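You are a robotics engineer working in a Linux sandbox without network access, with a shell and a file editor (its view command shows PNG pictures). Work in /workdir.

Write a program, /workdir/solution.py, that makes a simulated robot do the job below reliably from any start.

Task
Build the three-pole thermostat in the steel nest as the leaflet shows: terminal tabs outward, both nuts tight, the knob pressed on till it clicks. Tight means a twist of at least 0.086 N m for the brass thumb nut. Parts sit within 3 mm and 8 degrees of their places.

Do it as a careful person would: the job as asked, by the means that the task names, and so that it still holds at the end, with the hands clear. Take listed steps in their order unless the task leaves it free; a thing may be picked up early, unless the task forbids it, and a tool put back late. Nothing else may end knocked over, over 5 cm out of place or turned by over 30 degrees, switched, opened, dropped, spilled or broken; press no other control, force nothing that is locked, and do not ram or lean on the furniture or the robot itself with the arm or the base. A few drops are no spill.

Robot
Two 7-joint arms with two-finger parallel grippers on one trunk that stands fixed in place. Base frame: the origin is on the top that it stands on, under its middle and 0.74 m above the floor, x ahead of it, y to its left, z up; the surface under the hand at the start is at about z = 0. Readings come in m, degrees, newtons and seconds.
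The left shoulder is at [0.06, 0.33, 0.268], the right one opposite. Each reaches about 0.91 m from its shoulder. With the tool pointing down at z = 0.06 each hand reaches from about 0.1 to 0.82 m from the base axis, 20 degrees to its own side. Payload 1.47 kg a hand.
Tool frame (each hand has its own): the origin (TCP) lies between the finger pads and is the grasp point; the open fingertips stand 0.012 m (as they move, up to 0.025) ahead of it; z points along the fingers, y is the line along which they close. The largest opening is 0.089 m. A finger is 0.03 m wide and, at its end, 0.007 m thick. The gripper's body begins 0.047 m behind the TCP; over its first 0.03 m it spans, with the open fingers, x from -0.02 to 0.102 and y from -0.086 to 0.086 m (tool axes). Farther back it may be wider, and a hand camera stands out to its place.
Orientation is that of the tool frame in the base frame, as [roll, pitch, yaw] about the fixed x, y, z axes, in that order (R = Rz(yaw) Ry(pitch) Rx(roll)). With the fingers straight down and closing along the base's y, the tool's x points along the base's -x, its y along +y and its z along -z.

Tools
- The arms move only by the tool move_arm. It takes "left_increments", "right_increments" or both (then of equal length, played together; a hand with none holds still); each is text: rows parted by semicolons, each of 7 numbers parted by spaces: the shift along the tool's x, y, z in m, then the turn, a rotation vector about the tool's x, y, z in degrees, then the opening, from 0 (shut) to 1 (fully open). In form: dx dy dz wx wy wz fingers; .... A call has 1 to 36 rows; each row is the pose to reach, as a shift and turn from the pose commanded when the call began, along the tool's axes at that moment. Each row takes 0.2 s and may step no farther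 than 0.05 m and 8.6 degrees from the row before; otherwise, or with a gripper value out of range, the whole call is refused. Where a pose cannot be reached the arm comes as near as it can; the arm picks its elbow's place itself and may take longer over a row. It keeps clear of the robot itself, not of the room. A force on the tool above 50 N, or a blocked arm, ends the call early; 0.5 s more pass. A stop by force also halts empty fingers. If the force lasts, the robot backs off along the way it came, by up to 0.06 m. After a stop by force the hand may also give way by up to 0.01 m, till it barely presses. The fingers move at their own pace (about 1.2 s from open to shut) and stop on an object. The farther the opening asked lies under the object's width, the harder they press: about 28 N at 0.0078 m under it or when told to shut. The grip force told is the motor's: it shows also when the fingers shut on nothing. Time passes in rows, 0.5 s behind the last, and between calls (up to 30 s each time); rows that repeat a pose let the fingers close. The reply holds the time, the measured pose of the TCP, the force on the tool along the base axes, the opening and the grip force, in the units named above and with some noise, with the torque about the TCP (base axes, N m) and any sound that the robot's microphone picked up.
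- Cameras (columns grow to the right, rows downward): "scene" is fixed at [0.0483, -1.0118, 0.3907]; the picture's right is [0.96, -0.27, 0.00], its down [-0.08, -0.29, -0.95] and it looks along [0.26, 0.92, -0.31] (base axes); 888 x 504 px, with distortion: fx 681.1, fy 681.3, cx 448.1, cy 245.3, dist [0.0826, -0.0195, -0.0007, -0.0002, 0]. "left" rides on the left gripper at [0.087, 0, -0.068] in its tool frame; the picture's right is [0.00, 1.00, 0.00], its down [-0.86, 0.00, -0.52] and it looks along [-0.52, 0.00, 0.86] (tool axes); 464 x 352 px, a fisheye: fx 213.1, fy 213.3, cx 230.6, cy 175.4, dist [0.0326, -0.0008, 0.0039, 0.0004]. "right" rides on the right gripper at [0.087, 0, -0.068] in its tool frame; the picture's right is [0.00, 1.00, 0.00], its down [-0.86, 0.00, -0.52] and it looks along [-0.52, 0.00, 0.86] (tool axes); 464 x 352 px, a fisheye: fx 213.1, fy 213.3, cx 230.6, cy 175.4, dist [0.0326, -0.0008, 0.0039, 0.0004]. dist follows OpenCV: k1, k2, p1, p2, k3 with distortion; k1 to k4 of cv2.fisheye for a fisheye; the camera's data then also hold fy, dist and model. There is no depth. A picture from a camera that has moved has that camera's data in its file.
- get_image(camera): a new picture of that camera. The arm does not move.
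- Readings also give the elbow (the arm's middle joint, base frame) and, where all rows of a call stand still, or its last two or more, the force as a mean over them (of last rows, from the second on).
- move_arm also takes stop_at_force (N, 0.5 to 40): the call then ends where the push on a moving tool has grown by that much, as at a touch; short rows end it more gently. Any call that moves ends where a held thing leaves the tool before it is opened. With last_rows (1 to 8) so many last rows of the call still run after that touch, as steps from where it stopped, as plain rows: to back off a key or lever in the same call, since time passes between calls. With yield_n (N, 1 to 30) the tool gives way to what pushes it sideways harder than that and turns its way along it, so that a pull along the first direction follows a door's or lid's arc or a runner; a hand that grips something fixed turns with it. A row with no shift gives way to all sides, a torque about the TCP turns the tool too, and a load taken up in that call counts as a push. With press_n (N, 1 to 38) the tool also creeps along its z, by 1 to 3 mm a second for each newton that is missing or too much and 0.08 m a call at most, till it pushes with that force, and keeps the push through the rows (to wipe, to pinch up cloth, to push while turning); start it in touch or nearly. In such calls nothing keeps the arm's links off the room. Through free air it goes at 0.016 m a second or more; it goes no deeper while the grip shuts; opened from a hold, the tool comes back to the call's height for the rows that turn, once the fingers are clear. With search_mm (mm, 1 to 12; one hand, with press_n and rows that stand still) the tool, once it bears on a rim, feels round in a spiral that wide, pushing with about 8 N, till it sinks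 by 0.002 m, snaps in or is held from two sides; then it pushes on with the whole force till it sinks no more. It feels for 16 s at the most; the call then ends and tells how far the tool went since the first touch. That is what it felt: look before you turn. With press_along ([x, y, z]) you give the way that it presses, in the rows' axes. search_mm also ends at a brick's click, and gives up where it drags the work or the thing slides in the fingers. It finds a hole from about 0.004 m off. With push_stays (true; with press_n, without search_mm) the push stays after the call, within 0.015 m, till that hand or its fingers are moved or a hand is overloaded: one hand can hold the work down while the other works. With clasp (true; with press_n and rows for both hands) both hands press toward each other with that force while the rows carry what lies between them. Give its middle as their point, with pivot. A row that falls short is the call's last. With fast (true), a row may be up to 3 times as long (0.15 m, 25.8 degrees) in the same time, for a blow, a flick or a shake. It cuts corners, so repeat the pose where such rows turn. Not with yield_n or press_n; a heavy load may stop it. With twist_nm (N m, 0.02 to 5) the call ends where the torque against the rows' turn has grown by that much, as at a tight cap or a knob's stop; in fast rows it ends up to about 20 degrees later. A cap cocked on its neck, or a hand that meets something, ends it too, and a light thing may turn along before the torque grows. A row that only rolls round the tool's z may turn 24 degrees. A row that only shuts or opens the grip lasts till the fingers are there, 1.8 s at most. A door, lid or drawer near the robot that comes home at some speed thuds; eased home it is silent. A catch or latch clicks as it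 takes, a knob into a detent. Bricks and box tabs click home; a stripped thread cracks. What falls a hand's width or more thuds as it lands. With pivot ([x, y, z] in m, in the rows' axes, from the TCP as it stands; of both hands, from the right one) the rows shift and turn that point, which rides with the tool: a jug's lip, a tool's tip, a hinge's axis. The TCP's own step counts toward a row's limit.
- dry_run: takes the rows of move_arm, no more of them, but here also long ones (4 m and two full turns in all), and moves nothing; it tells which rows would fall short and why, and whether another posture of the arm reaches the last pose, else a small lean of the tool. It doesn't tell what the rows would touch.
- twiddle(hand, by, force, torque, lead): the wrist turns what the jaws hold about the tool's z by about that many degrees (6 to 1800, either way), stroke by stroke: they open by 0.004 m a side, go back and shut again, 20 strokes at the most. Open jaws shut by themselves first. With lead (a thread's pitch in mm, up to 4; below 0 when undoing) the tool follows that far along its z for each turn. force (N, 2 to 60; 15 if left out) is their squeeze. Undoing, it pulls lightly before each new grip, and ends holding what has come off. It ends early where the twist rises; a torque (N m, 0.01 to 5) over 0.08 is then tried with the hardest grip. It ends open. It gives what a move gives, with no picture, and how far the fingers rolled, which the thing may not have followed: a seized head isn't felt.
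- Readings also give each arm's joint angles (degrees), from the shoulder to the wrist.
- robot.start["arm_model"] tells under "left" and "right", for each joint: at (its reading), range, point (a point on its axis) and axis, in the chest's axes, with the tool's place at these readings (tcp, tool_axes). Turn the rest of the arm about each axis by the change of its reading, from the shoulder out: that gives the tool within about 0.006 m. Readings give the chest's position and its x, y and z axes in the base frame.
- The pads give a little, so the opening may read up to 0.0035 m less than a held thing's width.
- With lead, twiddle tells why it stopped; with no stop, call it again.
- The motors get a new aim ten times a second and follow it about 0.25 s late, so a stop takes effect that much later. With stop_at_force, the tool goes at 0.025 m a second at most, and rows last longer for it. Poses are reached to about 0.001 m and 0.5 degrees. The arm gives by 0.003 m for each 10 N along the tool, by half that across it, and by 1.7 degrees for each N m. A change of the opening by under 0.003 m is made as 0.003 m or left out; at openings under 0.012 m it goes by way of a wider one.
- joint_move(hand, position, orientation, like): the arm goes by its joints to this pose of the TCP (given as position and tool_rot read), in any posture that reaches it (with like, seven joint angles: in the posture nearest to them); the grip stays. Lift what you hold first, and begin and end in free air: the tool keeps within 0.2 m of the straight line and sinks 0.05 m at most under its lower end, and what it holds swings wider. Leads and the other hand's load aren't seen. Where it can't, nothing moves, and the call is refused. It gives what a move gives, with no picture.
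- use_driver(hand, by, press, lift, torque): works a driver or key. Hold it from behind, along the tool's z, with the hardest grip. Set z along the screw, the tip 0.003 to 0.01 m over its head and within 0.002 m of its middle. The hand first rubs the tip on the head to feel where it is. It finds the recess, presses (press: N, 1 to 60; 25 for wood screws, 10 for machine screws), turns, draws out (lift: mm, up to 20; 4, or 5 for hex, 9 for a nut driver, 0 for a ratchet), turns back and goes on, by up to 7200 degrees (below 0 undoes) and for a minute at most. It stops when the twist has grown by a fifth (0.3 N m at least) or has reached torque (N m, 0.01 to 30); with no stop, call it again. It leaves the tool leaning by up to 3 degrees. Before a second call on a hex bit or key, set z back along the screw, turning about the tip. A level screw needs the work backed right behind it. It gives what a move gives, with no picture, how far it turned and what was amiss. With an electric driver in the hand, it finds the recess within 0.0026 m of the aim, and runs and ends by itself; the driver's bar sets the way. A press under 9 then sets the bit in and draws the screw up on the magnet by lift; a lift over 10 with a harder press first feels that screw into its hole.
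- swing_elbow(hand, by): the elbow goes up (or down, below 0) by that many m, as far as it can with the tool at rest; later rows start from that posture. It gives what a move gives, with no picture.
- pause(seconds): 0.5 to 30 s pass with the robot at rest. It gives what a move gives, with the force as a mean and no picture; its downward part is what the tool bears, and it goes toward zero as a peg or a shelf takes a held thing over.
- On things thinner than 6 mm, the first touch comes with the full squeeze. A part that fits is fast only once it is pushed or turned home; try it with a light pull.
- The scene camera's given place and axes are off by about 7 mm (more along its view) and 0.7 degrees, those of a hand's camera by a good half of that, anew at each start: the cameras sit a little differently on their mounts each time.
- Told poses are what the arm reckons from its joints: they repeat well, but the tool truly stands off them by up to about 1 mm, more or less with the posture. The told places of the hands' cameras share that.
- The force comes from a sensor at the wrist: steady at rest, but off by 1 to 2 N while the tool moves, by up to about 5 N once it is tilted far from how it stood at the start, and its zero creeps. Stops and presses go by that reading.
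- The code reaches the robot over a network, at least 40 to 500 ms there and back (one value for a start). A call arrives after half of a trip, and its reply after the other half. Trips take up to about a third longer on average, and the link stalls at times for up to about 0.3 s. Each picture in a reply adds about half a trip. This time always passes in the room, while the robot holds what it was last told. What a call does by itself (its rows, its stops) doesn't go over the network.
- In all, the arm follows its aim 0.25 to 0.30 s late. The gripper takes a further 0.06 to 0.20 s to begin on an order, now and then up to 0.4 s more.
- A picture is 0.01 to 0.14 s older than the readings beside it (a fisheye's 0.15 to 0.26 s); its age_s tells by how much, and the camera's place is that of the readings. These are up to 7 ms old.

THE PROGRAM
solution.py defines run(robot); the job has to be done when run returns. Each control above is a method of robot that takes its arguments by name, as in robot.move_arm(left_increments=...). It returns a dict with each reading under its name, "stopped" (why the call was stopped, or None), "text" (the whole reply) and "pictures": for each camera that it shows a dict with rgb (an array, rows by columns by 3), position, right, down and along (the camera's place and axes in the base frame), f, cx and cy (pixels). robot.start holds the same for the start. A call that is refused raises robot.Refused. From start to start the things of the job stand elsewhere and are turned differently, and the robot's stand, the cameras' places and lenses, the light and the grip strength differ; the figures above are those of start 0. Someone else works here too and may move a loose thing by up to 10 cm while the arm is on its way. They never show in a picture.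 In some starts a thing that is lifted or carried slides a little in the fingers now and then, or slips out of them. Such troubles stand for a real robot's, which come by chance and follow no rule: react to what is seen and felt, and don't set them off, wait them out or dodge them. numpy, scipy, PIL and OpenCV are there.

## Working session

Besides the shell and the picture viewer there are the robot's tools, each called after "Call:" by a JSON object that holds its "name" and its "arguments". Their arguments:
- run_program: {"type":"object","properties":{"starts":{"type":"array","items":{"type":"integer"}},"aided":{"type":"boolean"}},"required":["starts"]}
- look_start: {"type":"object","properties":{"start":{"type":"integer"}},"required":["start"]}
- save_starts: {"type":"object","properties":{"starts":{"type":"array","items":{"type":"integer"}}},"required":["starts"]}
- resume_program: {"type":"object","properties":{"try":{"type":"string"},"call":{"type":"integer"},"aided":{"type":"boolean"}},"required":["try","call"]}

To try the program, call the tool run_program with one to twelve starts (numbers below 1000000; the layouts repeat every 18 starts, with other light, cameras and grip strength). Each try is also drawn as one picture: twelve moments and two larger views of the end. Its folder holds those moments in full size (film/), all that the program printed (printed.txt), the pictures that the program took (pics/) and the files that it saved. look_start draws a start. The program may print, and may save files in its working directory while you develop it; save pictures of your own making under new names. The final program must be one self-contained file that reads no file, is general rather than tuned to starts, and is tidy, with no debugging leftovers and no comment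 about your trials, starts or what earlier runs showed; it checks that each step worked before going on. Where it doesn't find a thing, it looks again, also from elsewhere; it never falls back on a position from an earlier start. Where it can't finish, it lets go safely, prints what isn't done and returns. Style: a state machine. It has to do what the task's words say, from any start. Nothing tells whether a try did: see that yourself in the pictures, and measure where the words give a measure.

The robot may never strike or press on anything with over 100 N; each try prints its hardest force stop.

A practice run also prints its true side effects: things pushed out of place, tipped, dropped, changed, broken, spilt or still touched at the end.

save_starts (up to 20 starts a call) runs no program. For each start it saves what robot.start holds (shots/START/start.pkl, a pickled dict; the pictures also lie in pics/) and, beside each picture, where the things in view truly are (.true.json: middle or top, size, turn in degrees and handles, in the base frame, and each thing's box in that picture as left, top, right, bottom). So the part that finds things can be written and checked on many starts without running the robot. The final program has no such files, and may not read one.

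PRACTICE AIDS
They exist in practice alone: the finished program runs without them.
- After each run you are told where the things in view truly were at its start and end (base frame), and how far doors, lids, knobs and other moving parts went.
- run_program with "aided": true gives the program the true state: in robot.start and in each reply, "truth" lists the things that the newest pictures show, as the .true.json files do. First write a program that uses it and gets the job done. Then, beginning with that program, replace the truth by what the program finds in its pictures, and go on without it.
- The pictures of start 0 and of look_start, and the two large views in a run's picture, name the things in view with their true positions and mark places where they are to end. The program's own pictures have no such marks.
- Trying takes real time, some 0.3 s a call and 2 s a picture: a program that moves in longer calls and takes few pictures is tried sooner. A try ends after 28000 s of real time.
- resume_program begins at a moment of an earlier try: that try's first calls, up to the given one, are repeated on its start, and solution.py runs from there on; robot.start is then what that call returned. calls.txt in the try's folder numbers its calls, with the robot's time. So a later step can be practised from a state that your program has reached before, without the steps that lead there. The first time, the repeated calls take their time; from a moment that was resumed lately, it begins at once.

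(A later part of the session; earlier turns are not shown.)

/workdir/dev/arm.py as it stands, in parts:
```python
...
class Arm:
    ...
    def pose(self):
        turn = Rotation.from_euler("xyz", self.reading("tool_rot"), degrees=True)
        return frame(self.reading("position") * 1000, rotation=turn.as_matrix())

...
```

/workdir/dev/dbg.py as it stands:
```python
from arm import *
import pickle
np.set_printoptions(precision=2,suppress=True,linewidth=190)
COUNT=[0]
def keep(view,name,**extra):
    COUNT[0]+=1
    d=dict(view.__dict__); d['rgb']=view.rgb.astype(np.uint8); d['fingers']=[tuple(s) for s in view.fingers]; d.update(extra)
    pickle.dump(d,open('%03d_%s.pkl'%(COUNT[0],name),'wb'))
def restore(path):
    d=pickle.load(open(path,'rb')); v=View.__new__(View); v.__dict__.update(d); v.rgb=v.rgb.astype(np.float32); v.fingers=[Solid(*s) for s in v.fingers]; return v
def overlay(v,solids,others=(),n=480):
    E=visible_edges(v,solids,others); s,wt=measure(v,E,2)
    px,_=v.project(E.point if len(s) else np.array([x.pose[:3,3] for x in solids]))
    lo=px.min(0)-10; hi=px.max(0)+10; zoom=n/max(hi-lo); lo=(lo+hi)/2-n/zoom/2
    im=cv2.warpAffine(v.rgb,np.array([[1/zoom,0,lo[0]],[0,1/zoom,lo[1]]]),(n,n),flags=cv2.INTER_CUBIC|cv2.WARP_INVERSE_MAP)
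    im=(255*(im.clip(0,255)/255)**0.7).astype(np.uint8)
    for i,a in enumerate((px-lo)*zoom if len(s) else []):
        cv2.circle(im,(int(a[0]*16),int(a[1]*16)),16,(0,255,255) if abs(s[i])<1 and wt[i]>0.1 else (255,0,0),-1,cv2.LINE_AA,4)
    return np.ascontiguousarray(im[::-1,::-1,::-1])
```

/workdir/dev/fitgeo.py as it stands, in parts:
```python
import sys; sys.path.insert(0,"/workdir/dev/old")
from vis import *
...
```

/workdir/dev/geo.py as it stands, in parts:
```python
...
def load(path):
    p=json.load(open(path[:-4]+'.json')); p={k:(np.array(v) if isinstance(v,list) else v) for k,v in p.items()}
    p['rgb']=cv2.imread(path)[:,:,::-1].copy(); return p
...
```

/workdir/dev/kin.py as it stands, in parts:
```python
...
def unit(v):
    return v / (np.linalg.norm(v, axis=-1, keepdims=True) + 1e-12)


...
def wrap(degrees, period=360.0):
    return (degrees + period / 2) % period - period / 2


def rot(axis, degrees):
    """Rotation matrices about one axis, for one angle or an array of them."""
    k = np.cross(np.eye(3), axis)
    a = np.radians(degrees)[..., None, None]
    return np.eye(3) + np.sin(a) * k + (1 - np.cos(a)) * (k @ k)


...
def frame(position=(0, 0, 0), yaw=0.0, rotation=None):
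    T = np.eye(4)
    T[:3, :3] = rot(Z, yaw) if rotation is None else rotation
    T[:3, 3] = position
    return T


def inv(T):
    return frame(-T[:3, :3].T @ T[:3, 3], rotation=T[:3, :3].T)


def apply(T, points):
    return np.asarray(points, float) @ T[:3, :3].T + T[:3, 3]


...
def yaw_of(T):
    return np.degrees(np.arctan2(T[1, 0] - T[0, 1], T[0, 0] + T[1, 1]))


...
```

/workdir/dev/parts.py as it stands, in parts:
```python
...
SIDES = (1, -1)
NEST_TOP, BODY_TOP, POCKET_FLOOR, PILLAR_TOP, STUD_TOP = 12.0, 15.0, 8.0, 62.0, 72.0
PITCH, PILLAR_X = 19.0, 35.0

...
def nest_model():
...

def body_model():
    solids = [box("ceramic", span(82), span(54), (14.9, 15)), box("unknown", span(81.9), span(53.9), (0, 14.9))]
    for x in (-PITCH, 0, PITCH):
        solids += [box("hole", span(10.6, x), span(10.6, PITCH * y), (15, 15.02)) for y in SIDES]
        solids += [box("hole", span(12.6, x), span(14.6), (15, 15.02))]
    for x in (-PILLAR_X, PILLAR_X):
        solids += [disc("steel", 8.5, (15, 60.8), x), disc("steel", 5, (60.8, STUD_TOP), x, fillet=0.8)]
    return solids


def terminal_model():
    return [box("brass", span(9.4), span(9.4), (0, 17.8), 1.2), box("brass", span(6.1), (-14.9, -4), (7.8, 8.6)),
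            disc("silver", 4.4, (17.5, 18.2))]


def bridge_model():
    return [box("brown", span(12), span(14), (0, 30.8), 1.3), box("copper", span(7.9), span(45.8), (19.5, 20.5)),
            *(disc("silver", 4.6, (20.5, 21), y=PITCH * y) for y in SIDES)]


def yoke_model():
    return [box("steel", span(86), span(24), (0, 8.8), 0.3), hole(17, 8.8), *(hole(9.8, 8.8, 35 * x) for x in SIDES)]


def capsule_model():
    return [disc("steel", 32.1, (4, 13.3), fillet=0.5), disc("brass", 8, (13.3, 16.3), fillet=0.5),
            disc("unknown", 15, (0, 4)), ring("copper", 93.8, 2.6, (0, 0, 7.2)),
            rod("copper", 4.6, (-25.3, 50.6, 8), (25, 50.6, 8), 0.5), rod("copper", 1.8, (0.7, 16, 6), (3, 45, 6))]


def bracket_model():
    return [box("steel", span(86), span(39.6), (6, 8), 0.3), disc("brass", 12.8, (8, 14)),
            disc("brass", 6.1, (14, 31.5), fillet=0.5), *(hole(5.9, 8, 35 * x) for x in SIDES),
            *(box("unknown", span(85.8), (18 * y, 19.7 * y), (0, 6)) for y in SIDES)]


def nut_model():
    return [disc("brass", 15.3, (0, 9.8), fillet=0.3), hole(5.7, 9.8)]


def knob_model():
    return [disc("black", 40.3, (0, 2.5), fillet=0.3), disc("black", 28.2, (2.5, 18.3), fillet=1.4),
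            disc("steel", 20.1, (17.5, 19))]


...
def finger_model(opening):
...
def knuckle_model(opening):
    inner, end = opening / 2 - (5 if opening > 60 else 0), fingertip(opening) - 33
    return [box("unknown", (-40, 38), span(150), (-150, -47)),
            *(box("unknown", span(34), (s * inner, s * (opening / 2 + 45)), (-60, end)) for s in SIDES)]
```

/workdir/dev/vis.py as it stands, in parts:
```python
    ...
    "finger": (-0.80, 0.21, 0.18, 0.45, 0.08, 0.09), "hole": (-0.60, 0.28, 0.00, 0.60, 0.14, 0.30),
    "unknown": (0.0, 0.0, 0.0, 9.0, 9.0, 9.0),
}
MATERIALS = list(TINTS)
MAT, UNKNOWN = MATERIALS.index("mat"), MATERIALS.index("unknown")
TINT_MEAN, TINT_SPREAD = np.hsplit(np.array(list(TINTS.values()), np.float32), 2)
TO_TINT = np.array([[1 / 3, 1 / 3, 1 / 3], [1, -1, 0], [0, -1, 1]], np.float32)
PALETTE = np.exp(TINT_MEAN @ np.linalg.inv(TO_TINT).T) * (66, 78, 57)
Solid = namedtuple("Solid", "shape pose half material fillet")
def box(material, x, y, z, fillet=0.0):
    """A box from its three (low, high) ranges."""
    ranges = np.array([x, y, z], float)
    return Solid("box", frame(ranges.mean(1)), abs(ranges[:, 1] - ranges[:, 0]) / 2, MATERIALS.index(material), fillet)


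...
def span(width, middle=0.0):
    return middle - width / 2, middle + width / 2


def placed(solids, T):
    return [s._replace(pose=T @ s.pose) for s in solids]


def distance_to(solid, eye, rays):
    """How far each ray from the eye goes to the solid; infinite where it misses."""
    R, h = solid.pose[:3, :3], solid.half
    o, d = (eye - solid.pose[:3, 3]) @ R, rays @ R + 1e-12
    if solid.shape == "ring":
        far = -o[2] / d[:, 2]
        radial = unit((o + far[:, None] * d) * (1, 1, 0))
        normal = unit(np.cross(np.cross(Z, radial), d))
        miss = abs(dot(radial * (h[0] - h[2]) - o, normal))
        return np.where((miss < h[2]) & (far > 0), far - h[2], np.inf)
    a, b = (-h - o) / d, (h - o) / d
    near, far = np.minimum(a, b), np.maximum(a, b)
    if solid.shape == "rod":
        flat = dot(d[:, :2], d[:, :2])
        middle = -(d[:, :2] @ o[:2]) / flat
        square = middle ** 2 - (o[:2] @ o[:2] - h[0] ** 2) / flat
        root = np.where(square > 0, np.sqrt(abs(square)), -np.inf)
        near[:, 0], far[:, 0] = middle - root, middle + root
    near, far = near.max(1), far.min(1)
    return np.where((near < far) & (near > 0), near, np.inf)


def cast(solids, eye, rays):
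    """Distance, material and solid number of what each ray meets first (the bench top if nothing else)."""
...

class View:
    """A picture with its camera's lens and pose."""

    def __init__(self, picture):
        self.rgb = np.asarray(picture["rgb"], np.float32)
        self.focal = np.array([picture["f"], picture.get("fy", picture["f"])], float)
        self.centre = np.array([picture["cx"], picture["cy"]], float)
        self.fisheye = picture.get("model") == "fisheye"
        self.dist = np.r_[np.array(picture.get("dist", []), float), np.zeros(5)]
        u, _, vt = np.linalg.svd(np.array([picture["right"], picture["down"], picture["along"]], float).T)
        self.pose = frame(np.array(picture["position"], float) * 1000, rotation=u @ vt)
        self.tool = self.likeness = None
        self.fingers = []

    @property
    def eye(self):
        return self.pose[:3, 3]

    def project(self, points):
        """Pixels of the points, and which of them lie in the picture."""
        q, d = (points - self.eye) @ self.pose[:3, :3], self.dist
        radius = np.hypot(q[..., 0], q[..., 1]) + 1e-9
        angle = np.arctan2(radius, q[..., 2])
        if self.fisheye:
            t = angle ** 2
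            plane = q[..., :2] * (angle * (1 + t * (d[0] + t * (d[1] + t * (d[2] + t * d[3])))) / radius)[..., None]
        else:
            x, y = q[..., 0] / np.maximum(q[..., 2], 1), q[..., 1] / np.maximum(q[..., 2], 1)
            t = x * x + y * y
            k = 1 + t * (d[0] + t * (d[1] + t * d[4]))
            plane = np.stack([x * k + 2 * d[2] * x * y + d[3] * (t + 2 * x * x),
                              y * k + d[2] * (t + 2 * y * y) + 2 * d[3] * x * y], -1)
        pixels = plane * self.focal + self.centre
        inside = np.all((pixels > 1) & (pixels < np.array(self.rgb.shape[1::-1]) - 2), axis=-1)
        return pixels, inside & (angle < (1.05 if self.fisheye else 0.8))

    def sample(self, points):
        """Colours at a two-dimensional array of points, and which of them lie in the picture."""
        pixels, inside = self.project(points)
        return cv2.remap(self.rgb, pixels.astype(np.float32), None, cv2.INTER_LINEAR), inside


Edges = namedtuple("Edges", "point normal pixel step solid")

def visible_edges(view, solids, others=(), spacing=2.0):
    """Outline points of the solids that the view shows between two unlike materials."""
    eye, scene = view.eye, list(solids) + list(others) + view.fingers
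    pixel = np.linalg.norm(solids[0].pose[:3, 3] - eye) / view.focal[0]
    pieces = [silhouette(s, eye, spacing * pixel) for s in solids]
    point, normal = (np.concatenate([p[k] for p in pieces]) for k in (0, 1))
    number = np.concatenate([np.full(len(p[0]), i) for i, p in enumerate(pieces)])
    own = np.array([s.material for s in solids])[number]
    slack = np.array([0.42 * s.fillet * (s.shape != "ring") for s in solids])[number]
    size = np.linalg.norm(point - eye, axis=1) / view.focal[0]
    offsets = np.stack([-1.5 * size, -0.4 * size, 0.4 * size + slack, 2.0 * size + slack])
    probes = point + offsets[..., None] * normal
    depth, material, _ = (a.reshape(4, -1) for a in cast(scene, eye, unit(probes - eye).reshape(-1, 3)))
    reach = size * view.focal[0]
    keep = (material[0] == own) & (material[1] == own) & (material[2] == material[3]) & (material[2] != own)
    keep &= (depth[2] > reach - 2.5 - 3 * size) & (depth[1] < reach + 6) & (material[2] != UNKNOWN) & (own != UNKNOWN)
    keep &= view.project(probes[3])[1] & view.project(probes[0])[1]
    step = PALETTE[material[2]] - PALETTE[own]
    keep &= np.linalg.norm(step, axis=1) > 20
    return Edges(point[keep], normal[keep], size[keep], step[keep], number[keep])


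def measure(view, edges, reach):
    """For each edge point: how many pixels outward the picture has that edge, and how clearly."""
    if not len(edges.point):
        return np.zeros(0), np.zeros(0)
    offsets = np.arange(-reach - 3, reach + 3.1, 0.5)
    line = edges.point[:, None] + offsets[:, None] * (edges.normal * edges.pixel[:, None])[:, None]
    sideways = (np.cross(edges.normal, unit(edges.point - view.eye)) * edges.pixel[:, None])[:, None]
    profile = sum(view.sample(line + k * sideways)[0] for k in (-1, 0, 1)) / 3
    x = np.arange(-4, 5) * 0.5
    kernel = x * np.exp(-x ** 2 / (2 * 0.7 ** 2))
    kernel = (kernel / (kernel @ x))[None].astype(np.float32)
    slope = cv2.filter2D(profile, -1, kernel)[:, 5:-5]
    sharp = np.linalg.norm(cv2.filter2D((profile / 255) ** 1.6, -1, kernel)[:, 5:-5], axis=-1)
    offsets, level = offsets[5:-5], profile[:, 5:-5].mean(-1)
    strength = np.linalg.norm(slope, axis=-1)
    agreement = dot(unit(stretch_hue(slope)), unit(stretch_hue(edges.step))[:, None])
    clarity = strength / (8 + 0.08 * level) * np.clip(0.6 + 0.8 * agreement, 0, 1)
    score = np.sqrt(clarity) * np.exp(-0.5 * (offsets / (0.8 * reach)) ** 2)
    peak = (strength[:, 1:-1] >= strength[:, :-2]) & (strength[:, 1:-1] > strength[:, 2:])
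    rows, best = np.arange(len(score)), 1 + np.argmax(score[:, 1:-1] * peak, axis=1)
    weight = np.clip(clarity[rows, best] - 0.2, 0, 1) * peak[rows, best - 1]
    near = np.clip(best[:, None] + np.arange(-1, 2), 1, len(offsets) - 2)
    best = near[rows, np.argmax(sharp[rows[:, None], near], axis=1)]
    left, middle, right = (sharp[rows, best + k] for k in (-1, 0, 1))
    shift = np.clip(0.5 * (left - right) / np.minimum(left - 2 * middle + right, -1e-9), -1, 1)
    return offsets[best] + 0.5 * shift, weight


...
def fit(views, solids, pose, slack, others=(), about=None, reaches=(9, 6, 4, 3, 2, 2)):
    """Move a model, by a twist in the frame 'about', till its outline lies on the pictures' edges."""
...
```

View /tmp/a.png

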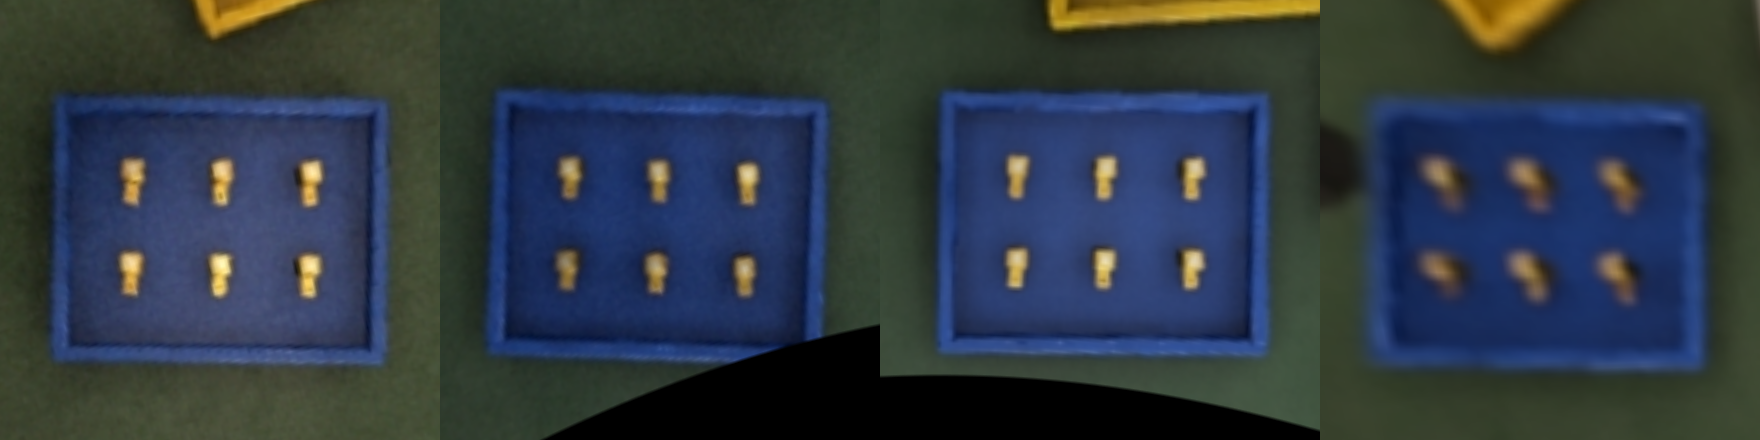

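```bash
cd /workdir/dev; mkdir -p old2; cp kin.py vis.py parts.py arm.py find.py dbg.py old2/
python - <<'EOF'
import re
s=open('vis.py').read()
a=s.index('class View:'); b=s.index('Edges = namedtuple')
s=s[:a]+'''class View:
    """A picture of a hand's fisheye camera, with the camera's pose and the hand's own solids."""

    def __init__(self, picture, tool, mount, hand):
        self.rgb = np.asarray(picture["rgb"], np.float32)
        self.focal = np.array([picture["f"], picture["fy"]], float)
        self.centre = np.array([picture["cx"], picture["cy"]], float)
        self.dist = np.array(picture["dist"], float)
        self.tool, self.pose, self.hand = tool, tool @ mount, placed(hand, tool)

    @property
    def eye(self):
        return self.pose[:3, 3]

    def bent(self, angle):
        t, d = angle ** 2, self.dist
        return angle * (1 + t * (d[0] + t * (d[1] + t * (d[2] + t * d[3]))))

    def project(self, points):
        """Pixels of the points, and which of them lie in the picture."""
        q = (points - self.eye) @ self.pose[:3, :3]
        radius = np.hypot(q[..., 0], q[..., 1]) + 1e-9
        angle = np.arctan2(radius, q[..., 2])
        scale = self.bent(np.minimum(angle, 1.5)) / radius
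        u, v = (q[..., k] * scale * self.focal[k] + self.centre[k] for k in (0, 1))
        height, width = self.rgb.shape[:2]
        return np.stack([u, v], -1), (u > 1) & (u < width - 2) & (v > 1) & (v < height - 2) & (angle < 1.05)

    def rays(self, stride):
        """The direction of every so many pixels."""
        v, u = np.mgrid[:self.rgb.shape[0]:stride, :self.rgb.shape[1]:stride]
        plane = (np.stack([u, v], -1) + (stride - 1) / 2 - self.centre) / self.focal
        angles = np.linspace(0, 1.5, 60)
        angle = np.interp(np.linalg.norm(plane, axis=-1), self.bent(angles), angles)[..., None]
        return np.concatenate([unit(plane) * np.sin(angle), np.cos(angle)], -1) @ self.pose[:3, :3].T

    def sample(self, points):
        """Colours at a two-dimensional array of points."""
        return cv2.remap(self.rgb, self.project(points)[0].astype(np.float32), None, cv2.INTER_LINEAR)


'''+s[b:]
s=s.replace('view.fingers','view.hand').replace('view.sample(line + k * sideways)[0]','view.sample(line + k * sideways)')
s=s.replace('''def distance_to(solid''','''def surface(solids, spacing):
    """Points all over the solids."""
    clouds = [np.zeros((0, 3))]
    for solid in solids:
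        h = solid.half
        ticks = [np.linspace(-1, 1, 2 + int(2 * size / spacing)) for size in h]
        grid = np.stack(np.meshgrid(*ticks), -1).reshape(-1, 3)
        if solid.shape == "ring":
            grid = grid[abs(grid[:, :2]).max(1) == 1]
        grid = grid[abs(grid).max(1) == 1]
        if solid.shape != "box":
            grid[:, :2] /= np.maximum(np.hypot(grid[:, 0], grid[:, 1]), 1)[:, None]
        clouds.append(apply(solid.pose, grid * h))
    return np.concatenate(clouds)


def gaps(solids, points, most):
    """How far each point lies from the nearest of the solids (below zero inside), up to a most."""
    result = np.full(len(points), float(most))
    for solid in solids:
        R, h = solid.pose[:3, :3], solid.half
        offsets = points - solid.pose[:3, 3]
        near = np.flatnonzero(np.all(abs(offsets) < abs(R) @ h + most, axis=1))
        q = abs(offsets[near] @ R)
        q = q - h if solid.shape == "box" else np.stack([np.hypot(q[:, 0], q[:, 1]) - h[0], q[:, 2] - h[2]], -1)
        result[near] = np.minimum(result[near], np.linalg.norm(np.maximum(q, 0), axis=1) + np.minimum(q.max(1), 0))
    return result


def distance_to(solid''')
s=s.replace('''    "unknown": (0.0''','''    "paper": (1.05, 0.26, 0.15, 0.30, 0.05, 0.07), "unknown": (0.0''')
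open('vis.py','w').write(s)

s=open('parts.py').read()
s=s.replace('''def body_model''','''def tray_model(material, length, width):
    x, y = length / 2, width / 2
    return [box(material, span(length - 2), span(width - 2), (0, TRAY_FLOOR)),
            *(box(material, span(length), (s * y, s * (y - 8)), (0, 14), 1.9) for s in SIDES),
            *(box(material, (s * x, s * (x - 8)), span(width), (0, 14), 1.9) for s in SIDES)]


def body_model''').replace('PITCH, PILLAR_X = 19.0, 35.0','PITCH, PILLAR_X, TRAY_FLOOR = 19.0, 35.0, 4.0')
open('parts.py','w').write(s)
EOF
cat > find.py <<'EOF'
from parts import *
from dataclasses import dataclass
from functools import cached_property
from scipy import ndimage

FLOOR = len(MATERIALS)
FLOORS = [MATERIALS.index(name) for name in ("mat", "blue", "yellow")]


class Probes:
    """Groups of points, each with the material that a picture should show there."""

    def __init__(self, groups):
        self.points = np.concatenate([points for points, _, _ in groups])
        sizes = [len(points) for points, _, _ in groups]
        self.material = np.repeat([material for _, material, _ in groups], sizes)
        self.starts = np.cumsum([0] + sizes[:-1])
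        self.sizes = np.array(sizes)
        self.weights = np.array([weight for _, _, weight in groups]) / sum(weight for _, _, weight in groups)


def thinned(points, count):
    return points[np.random.default_rng(0).permutation(len(points))[:count]]


def probes_from_above(solids):
    """Probes on the faces that the solids turn upward, and on the floor all round them."""
    radius = np.linalg.norm(surface(solids, 5)[:, :2], axis=1).max() + 9
    ticks, cell = np.linspace(-radius, radius, 120, retstep=True)
    grid = np.stack([*np.meshgrid(ticks, ticks), np.full((120, 120), 10.0)], -1)
    eye = np.array([0, 0, 4000.0])
    rays = unit(grid - eye).reshape(-1, 3)
    depth, _, number = cast(solids, eye, rays)
    points, number = (eye + depth[:, None] * rays).reshape(grid.shape), number.reshape(120, 120)
    groups = []
    for i, solid in enumerate(solids):
        inset = ndimage.distance_transform_edt(number == i) * cell
        area = np.sum(number == i) * cell ** 2
        if solid.material != UNKNOWN and area > 35:
            face = points[inset > min(2.0, 0.45 * inset.max())]
            groups.append((thinned(face, int(np.clip(0.8 * area ** 0.5, 4, 30))), solid.material, area ** 0.4))
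    away, (rows, columns) = ndimage.distance_transform_edt(number < 0, return_indices=True)
    points[..., 2] = points[rows, columns, 2]
    halo = thinned(points[(away * cell > 3.5) & (away * cell < 7)], 40)
    return Probes(groups + [(halo, FLOOR, 0.7 * sum(weight for _, _, weight in groups))])


class Kind:
    """What things of one sort look like. They look the same when turned by 'period' degrees (0: by any)."""

    def __init__(self, name, solids, period, count=1):
        self.name, self.solids, self.period, self.count = name, solids, period, count
        self.cloud = surface(solids, 4.0)
        self.radius = np.linalg.norm(self.cloud[:, :2], axis=1).max()
        self.height = self.cloud[:, 2].max()

    @cached_property
    def probes(self):
        return probes_from_above(self.solids)


@dataclass(eq=False)
class Thing:
    """A thing at its place; 'pixel' is how finely it was seen there and 'score' how surely."""
    kind: Kind
    pose: np.ndarray
    score: float = 1.0
    pixel: float = 0.0

    @property
    def place(self):
        return self.pose[:3, 3]

    @property
    def solids(self):
        return placed(self.kind.solids, self.pose)

    @property
    def cloud(self):
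        return apply(self.pose, self.kind.cloud)


def solids_of(things):
    return [solid for thing in things for solid in thing.solids]


class Survey:
    """A view, told apart into materials, less the pixels that known solids cover."""

    def __init__(self, view, known):
        self.view, self.rays = view, view.rays(2)
        self.free = np.ones(view.rgb.shape[:2], bool)
        self.cover(view.hand + known)
        colours = view.rgb[::2, ::2][(self.rays[..., 2] < -0.6) & self.free[::2, ::2]]
        green = colours[colours[:, 1] > 1.08 * colours[:, [0, 2]].max(1)]
        mat = np.median(green, axis=0) if len(green) > 200 else PALETTE[MAT] - 6
        tint = np.log((cv2.GaussianBlur(view.rgb, (0, 0), 0.6) + 6) / (mat + 6)).astype(np.float32) @ TO_TINT.T
        misfit = np.stack([np.sum(((tint - m) / s) ** 2, -1) for m, s in zip(TINT_MEAN, TINT_SPREAD)])
        misfit[UNKNOWN] = 14
        likeness = np.exp(-0.25 * (misfit - misfit.min(0)))
        self.likeness = np.concatenate([likeness, likeness[FLOORS].max(0)[None]])

    def cover(self, solids):
        hit = cast(solids, self.view.eye, self.rays.reshape(-1, 3))[2].reshape(self.rays.shape[:2]) >= 0
        grown = cv2.dilate(hit.astype(np.uint8), np.ones((3, 3)))
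        self.free &= cv2.resize(grown, self.free.shape[::-1], interpolation=cv2.INTER_NEAREST) == 0

    def read(self, points, material):
        """How much the points look like their materials, and which of them are seen at all."""
        pixels, inside = self.view.project(points)
        u, v = (np.where(inside, pixels[..., k] + 0.5, 0).astype(int) for k in (0, 1))
        seen = inside & self.free[v, u]
        return self.likeness[material, v, u] * seen, seen

    def shares(self, probes, places, yaw):
        """For probes put at many places: each group's summed likeness and its number of seen points."""
        points = places[:, None] + probes.points @ rot(Z, yaw).T
        likeness, seen = self.read(points, probes.material)
        halo = probes.material == FLOOR
        points[..., 2] = places[:, 2:]
        low, low_seen = self.read(points[:, halo], FLOOR)
        likeness[:, halo] = np.maximum(likeness[:, halo], low)
        seen[:, halo] &= low_seen
        return np.stack([np.add.reduceat(a, probes.starts, axis=1) for a in (likeness * seen, seen * 1.0)])

    def scores(self, probes, places, yaw):
        return score_of(probes, self.shares(probes, places, yaw))

    def shows(self, points, reach):
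        """Which of the points are in plain view and no farther off than the reach."""
        offsets = points - self.view.eye
        distance = np.linalg.norm(offsets, axis=-1)
        return self.read(points, MAT)[1] & (distance < reach) & (offsets[..., 2] < -0.55 * distance)

    def candidates(self, kind, trays, reach):
        """Poses where the colours suit the kind, the likeliest first."""
        probes, eye = kind.probes, self.view.eye
        main = np.argmax(probes.weights[:-1])
        face = probes.points[probes.starts[main]:][:probes.sizes[main]]
        step = float(np.clip(kind.radius / 11, 1.5, 6))
        ticks = np.arange(-1, 1, step / min(reach, 1.5 * eye[2])) * min(reach, 1.5 * eye[2])
        grid = np.stack([*np.meshgrid(ticks + eye[0], ticks + eye[1]), np.zeros((len(ticks),) * 2)], -1)
        for tray in trays:
            inside = abs(apply(inv(tray.pose), grid)[..., :2]) < tray.kind.solids[0].half[:2] - 6
            grid[inside.all(-1), 2] = TRAY_FLOOR
        tops = grid + Z * face[0, 2]
        alike = self.read(tops, probes.material[probes.starts[main]])[0] > 0.5
        size = 2 * int(np.linalg.norm(face[:, :2], axis=1).min() / step) + 1
        places = grid[(cv2.dilate(alike.astype(np.uint8), np.ones((size, size))) > 0) & self.shows(tops, reach)]
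        if not len(places):
            return []
        yaws = np.arange(0, max(kind.period, 1), 10 if kind.radius > 30 else 15, dtype=float)
        scores = np.array([self.scores(probes, places, yaw) for yaw in yaws])
        best, found = scores.max(0), []
        while best.max() > 0.4 and len(found) < kind.count + 3:
            i = np.argmax(best)
            found.append(frame(places[i], yaws[np.argmax(scores[:, i])]))
            best[np.linalg.norm(places - places[i], axis=1) < 0.8 * kind.radius + 6] = 0
        return found

    def examine(self, kind, pose, others):
        """The thing of this kind that best fits the picture near the pose, scored by its colours and outline."""
        near = [thing for thing in others if np.linalg.norm(thing.place - pose[:3, 3]) < 60 + kind.radius + thing.kind.radius]
        pixel = np.linalg.norm(pose[:3, 3] - self.view.eye) / self.view.focal[0]
        found = fit([self.view], kind.solids, pose, (3, 3, 0.01, 0.01, 0.01, 6 if kind.period else 0.01), solids_of(near),
                    reaches=(6, 4, 3, 2, 2) if pixel < 1.2 else (4, 3, 2))
        colour = self.scores(kind.probes, found.pose[None, :3, 3], yaw_of(found.pose))[0]
        thing = Thing(kind, found.pose, colour ** 0.6 * found.quality ** 0.4, pixel)
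        thing.info = (colour, found.quality, found.count)  #dev
        return thing


def score_of(probes, shares):
    """From 0 to 1, how well all groups of probes are borne out; what is out of sight counts as doubtful."""
    likeness, seen = shares
    share = (likeness + 0.3 * (probes.sizes - seen)) / probes.sizes
    return np.exp(np.log(0.08 + 0.92 * share) @ probes.weights)
EOF
cat > kinds.py <<'EOF'
from find import *

NEST = Kind("nest", nest_model(), 180)
TRAYS = Kind("blue tray", tray_model("blue", 168, 134), 180), Kind("yellow tray", tray_model("yellow", 168, 114), 180)
BODY = Kind("body", body_model(), 180)
TERMINAL = Kind("terminal", terminal_model(), 360, 6)
BRIDGE = Kind("bridge", bridge_model(), 180, 3)
YOKE = Kind("yoke", yoke_model(), 180)
CAPSULE = Kind("capsule", capsule_model(), 360)
BRACKET = Kind("bracket", bracket_model(), 180)
NUT = Kind("nut", nut_model(), 0, 2)
KNOB = Kind("knob", knob_model(), 0)
LOOSE_KINDS = (*TRAYS, BODY, BRACKET, CAPSULE, YOKE, KNOB, BRIDGE, TERMINAL, NUT)
EOF
cat > tools.py <<'EOF'
from kinds import *
import pickle, json, glob, time
np.set_printoptions(precision=2,suppress=True,linewidth=190)
KINDS={k.name:k for k in LOOSE_KINDS}
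OFF=dict(terminal=(0,5,0),capsule=(0,-2.5,0))
def poses(things):
    out=[]
    for t in things:
        k=t['name'].split()[-1]
        if k in KINDS: out.append((k,frame((t['centre'][0]*1000,t['centre'][1]*1000,t['foot_top_z'][0]*1000),t['yaw'])@frame(OFF.get(k,(0,0,0)))))
    return out
def layout(n):
    seen={}
    for c in ('scene','left','right'):
        for t in json.load(open(f'/workdir/shots/{n%18}/pics/000_{c}.true.json'))['things']: seen[(t['name'],tuple(t['centre']))]=t
    return poses(seen.values())
def campose(p):
    u,_,vt=np.linalg.svd(np.array([p["right"],p["down"],p["along"]],float).T)
    return frame(np.array(p["position"],float)*1000,rotation=u@vt)
def start_view(n,h):
    s=pickle.load(open(f'/workdir/shots/{n}/start.pkl','rb'))
    T=frame(np.array(s[h+'_position'])*1000,rotation=Rotation.from_euler('xyz',s[h+'_tool_rot'],degrees=True).as_matrix())
    return View(s['pictures'][h],T,inv(T)@campose(s['pictures'][h]),finger_model(88.9)+knuckle_model(88.9))
def restore(path):
    d=pickle.load(open(path,'rb')); v=View.__new__(View); v.__dict__.update(d); v.rgb=v.rgb.astype(np.float32)
    v.hand=[Solid(*s) for s in d.get('hand',d.get('fingers'))]; return v
def overlay(v,solids,others=(),n=480):
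    E=visible_edges(v,solids,others); s,wt=measure(v,E,2)
    px,_=v.project(surface(solids,5))
    lo=px.min(0)-10; hi=px.max(0)+10; zoom=n/max(hi-lo); lo=(lo+hi)/2-n/zoom/2; px,_=v.project(E.point)
    im=cv2.warpAffine(v.rgb,np.array([[1/zoom,0,lo[0]],[0,1/zoom,lo[1]]]),(n,n),flags=cv2.INTER_CUBIC|cv2.WARP_INVERSE_MAP)
    im=(255*(im.clip(0,255)/255)**0.7).astype(np.uint8)
    for i,a in enumerate((px-lo)*zoom if len(s) else []):
        cv2.circle(im,(int(a[0]*16),int(a[1]*16)),16,(0,255,255) if abs(s[i])<1 and wt[i]>0.1 else (255,0,0),-1,cv2.LINE_AA,4)
    return np.ascontiguousarray(im[::-1,::-1,::-1])
def grid(ims,w):
    ims=list(ims)
    while len(ims)%w: ims.append(np.zeros_like(ims[0]))
    return np.vstack([np.hstack(ims[i:i+w]) for i in range(0,len(ims),w)])
EOF
cat > /tmp/d1.py <<'EOF'
import sys; sys.path.insert(0,'/workdir/dev')
from tools import *
nests=pickle.load(open('/workdir/dev/nests.pkl','rb'))
res={k.name:([],[],[]) for k in LOOSE_KINDS}; t=time.time()
for n in range(18):
    L=layout(n); N=nests[n]; N=N if (n==5 or (n!=3 and N[0,1]>0)) else N@frame(yaw=180); line=[]
    for h in ('left','right'):
        v=start_view(n,h); S=Survey(v,[])
        line+=['%.2f(%d)'%(x.score,np.linalg.norm(x.place-N[:3,3])) for x in [S.examine(NEST,p,[]) for p in S.candidates(NEST,[],650)]]
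        S.cover(placed(NEST.solids+[box('paper',span(640),(215,500),(0,1))],N)); found=[Thing(NEST,N)]
        for k in LOOSE_KINDS:
            trays=[x for x in found if x.kind in TRAYS]
            f=[S.examine(k,p,found) for p in S.candidates(k,trays,520)]
            tr=[T for kk,T in L if kk==k.name]
            if k in TRAYS:
                c=np.mean([T[:3,3] for kk,T in L if kk==('terminal' if 'blue' in k.name else 'bridge')],0); tr=[frame(c)]
            for T in tr:
                if S.shows(T[:3,3]+Z*10,480):
                    m=[x for x in f if np.linalg.norm(x.pose[:2,3]-T[:2,3])<15]; res[k.name][0].append((m[0].score,*m[0].info[:2]) if m else (0,0,0))
                    if not m or m[0].score<0.55: print('  weak',n,h,k.name,m and m[0].info,v.project(T[:3,3])[0])
                    if m: res[k.name][2].append((np.linalg.norm(m[0].pose[:2,3]-T[:2,3]),abs(wrap(yaw_of(m[0].pose)-yaw_of(T),k.period or 1e-3))))
            for x in f:
                if min([np.linalg.norm(x.pose[:2,3]-T[:2,3]) for T in tr]+[99])>15:
                    res[k.name][1].append(x.score)
                    if x.score>0.55: print('  false',n,h,k.name,x.info,x.place.round(),v.project(x.place)[0])
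            good=[x for x in f if x.score>0.6]; found+=good
            if k not in TRAYS and good: S.cover(solids_of(good))
    print(n,line)
print(time.time()-t)
for k,(a,b,c) in res.items(): print(k,len(a),'true',np.percentile(a,[0,10,50],axis=0).T.round(2).tolist(),'false',len(b),np.percentile(b or [0],[50,90,100]),'err',np.percentile(c,[50,90,100],axis=0).T.round(1).tolist())
EOF
python /tmp/d1.py
```

```text
  false 0 left terminal (np.float64(0.956501199079719), np.float64(0.5833333333333334), np.int64(14)) [ 328. -258.    0.] [79.56 47.45]
  false 0 left terminal (np.float64(0.984419664155285), np.float64(0.4166666666666667), np.int64(5)) [ 384. -359.    0.] [45.31 88.5 ]
  false 0 left terminal (np.float64(0.6475163031740007), np.float64(0.5833333333333334), np.int64(14)) [394. -25.   4.] [215.87  70.13]
  false 0 left terminal (np.float64(0.8416172229378237), np.float64(0.3181818181818182), np.int64(7)) [416. -68.  -0.] [188.65  85.43]
  false 0 left nut (np.float64(0.9072981693528424), np.float64(0.32), np.int64(8)) [412. -54.   4.] [196.94  82.49]
  false 0 right terminal (np.float64(0.8987006439616835), np.float64(0.65), np.int64(13)) [ 336. -255.    0.] [326.01  70.37]
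  false 0 right terminal (np.float64(0.9003638770931198), np.float64(0.37037037037037035), np.int64(10)) [ 397. -370.    0.] [262.17  99.11]
0 ['0.72(8)', '0.29(67)', '0.23(75)', '0.29(636)', '0.86(0)', '0.32(163)', '0.25(348)', '0.30(71)']
  weak 1 left yellow tray (np.float64(0.6345962717426948), np.float64(0.20108695652173914), np.int64(37)) [157.78 112.13]
  false 1 left knob (np.float64(0.5560674931647455), np.float64(0.64), np.int64(16)) [631. 410.  -0.] [310.   219.67]
  weak 1 left terminal [] [212.88   4.72]
  weak 1 left terminal [] [183.44  14.22]
  weak 1 left terminal [] [156.25  24.94]
  false 1 left terminal (np.float64(0.8040601260517973), np.float64(0.3333333333333333), np.int64(9)) [439. 139.   0.] [175.49 136.57]
  false 1 left terminal (np.float64(0.8599330054362615), np.float64(0.5357142857142857), np.int64(15)) [434. 171.  -0.] [193.91 133.13]
  false 1 left terminal (np.float64(0.9052898525912386), np.float64(0.8333333333333334), np.int64(15)) [ 267. -104.    0.] [46.53 58.74]
  false 1 left terminal (np.float64(0.9412886881100176), np.float64(0.7407407407407407), np.int64(20)) [345.  95.   0.] [144.3   83.26]
  false 1 left terminal (np.float64(0.9647496571129628), np.float64(0.7307692307692307), np.int64(19)) [348.  77.  -0.] [134.79  86.48]
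  false 1 left terminal (np.float64(0.8076700527520893), np.float64(0.32), np.int64(8)) [390.  37.  -0.] [117.21 113.01]
  false 1 left terminal (np.float64(0.8823866578296157), np.float64(0.4), np.int64(12)) [391. 194.  -0.] [206.23 107.96]
  false 1 left nut (np.float64(0.6080968168639275), np.float64(0.56), np.int64(14)) [426. 196.  -0.] [208.45 128.48]
  weak 1 right blue tray [] [359.57  33.97]
  false 1 right bracket (np.float64(0.6691846630177181), np.float64(0.6666666666666666), np.int64(40)) [ 373. -328.   -0.] [111.76 107.64]
  weak 1 right terminal [] [357.68  22.31]
  weak 1 right terminal [] [337.65  23.7 ]
  weak 1 right terminal [] [361.09  45.55]
  weak 1 right terminal [] [342.1   47.59]
  false 1 right terminal (np.float64(0.8936311442291979), np.float64(0.42857142857142855), np.int64(3)) [438. 113.  -0.] [324.41 136.  ]
  false 1 right terminal (np.float64(0.9428059685019183), np.float64(0.3333333333333333), np.int64(2)) [449.  70.   0.] [304.57 139.97]
  false 1 right terminal (np.float64(0.8795573851552169), np.float64(0.4166666666666667), np.int64(5)) [332.  98.   0.] [325.53  84.73]
  false 1 right terminal (np.float64(0.9032271067881507), np.float64(0.4), np.int64(2)) [413. 205.  -0.] [362.97 127.75]
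  false 1 right terminal (np.float64(0.620466858831431), np.float64(0.6666666666666666), np.int64(6)) [317. 180.   0.] [361.98  82.79]
  false 1 right terminal (np.float64(0.9342918499735308), np.float64(0.45454545454545453), np.int64(5)) [342. 186.   4.] [363.18  95.26]
1 ['0.87(0)', '0.32(216)', '0.35(102)', '0.30(171)', '0.78(11)', '0.30(217)', '0.27(73)', '0.22(144)']
  false 2 left bridge (np.float64(0.6723343623468558), np.float64(0.5333333333333333), np.int64(16)) [519.  40.   4.] [210.71 172.07]
  weak 2 left terminal [] [161.84  29.59]
  weak 2 left terminal [] [216.12  46.87]
  weak 2 left terminal [] [190.5   50.25]
  weak 2 left terminal [] [165.37  54.53]
  false 2 left terminal (np.float64(0.9081484012538105), np.float64(0.3157894736842105), np.int64(6)) [423. 132.   0.] [257.28 127.13]
  false 2 left terminal (np.float64(0.944278079726557), np.float64(0.3181818181818182), np.int64(7)) [441.  47.   0.] [212.82 136.02]
  false 2 left terminal (np.float64(0.5810661682120082), np.float64(0.6153846153846154), np.int64(16)) [271. -39.   4.] [160.43  47.87]
  false 2 left terminal (np.float64(0.9321179460535449), np.float64(0.5555555555555556), np.int64(5)) [552.  68.  -0.] [224.34 184.35]
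  false 2 left terminal (np.float64(0.9118250609865355), np.float64(0.7272727272727273), np.int64(8)) [518.   5.  -0.] [194.49 170.71]
  false 2 left terminal (np.float64(0.9200701180333598), np.float64(0.36363636363636365), np.int64(8)) [435.  77.   0.] [228.48 132.95]
  weak 2 left nut [] [137.27 135.97]
  weak 2 left nut [] [98.23 91.51]
  false 2 left nut (np.float64(0.7696759016726353), np.float64(0.8), np.int64(4)) [528. 175.  -0.] [274.2  174.99]
  false 2 left nut (np.float64(0.7969109678660241), np.float64(0.5416666666666666), np.int64(13)) [265.  50.   4.] [211.59  40.6 ]
  false 2 left nut (np.float64(0.6627169344324363), np.float64(0.47619047619047616), np.int64(10)) [273. -43.   4.] [158.31  49.05]
  false 2 left nut (np.float64(0.7120674503485979), np.float64(0.6), np.int64(3)) [566.  17.  -0.] [201.52 189.55]
  false 2 right yoke (np.float64(0.6424055125377085), np.float64(0.4523809523809524), np.int64(38)) [ 313. -271.    0.] [223.51  66.78]
  false 2 right terminal (np.float64(0.8790886776208136), np.float64(0.38461538461538464), np.int64(5)) [440.  48.   0.] [364.3  136.11]
  false 2 right terminal (np.float64(0.8798078127119167), np.float64(0.46153846153846156), np.int64(6)) [443.  27.  -0.] [356.58 136.55]
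  false 2 right terminal (np.float64(0.7026477199342851), np.float64(0.5555555555555556), np.int64(15)) [ 339. -179.    0.] [272.63  81.17]
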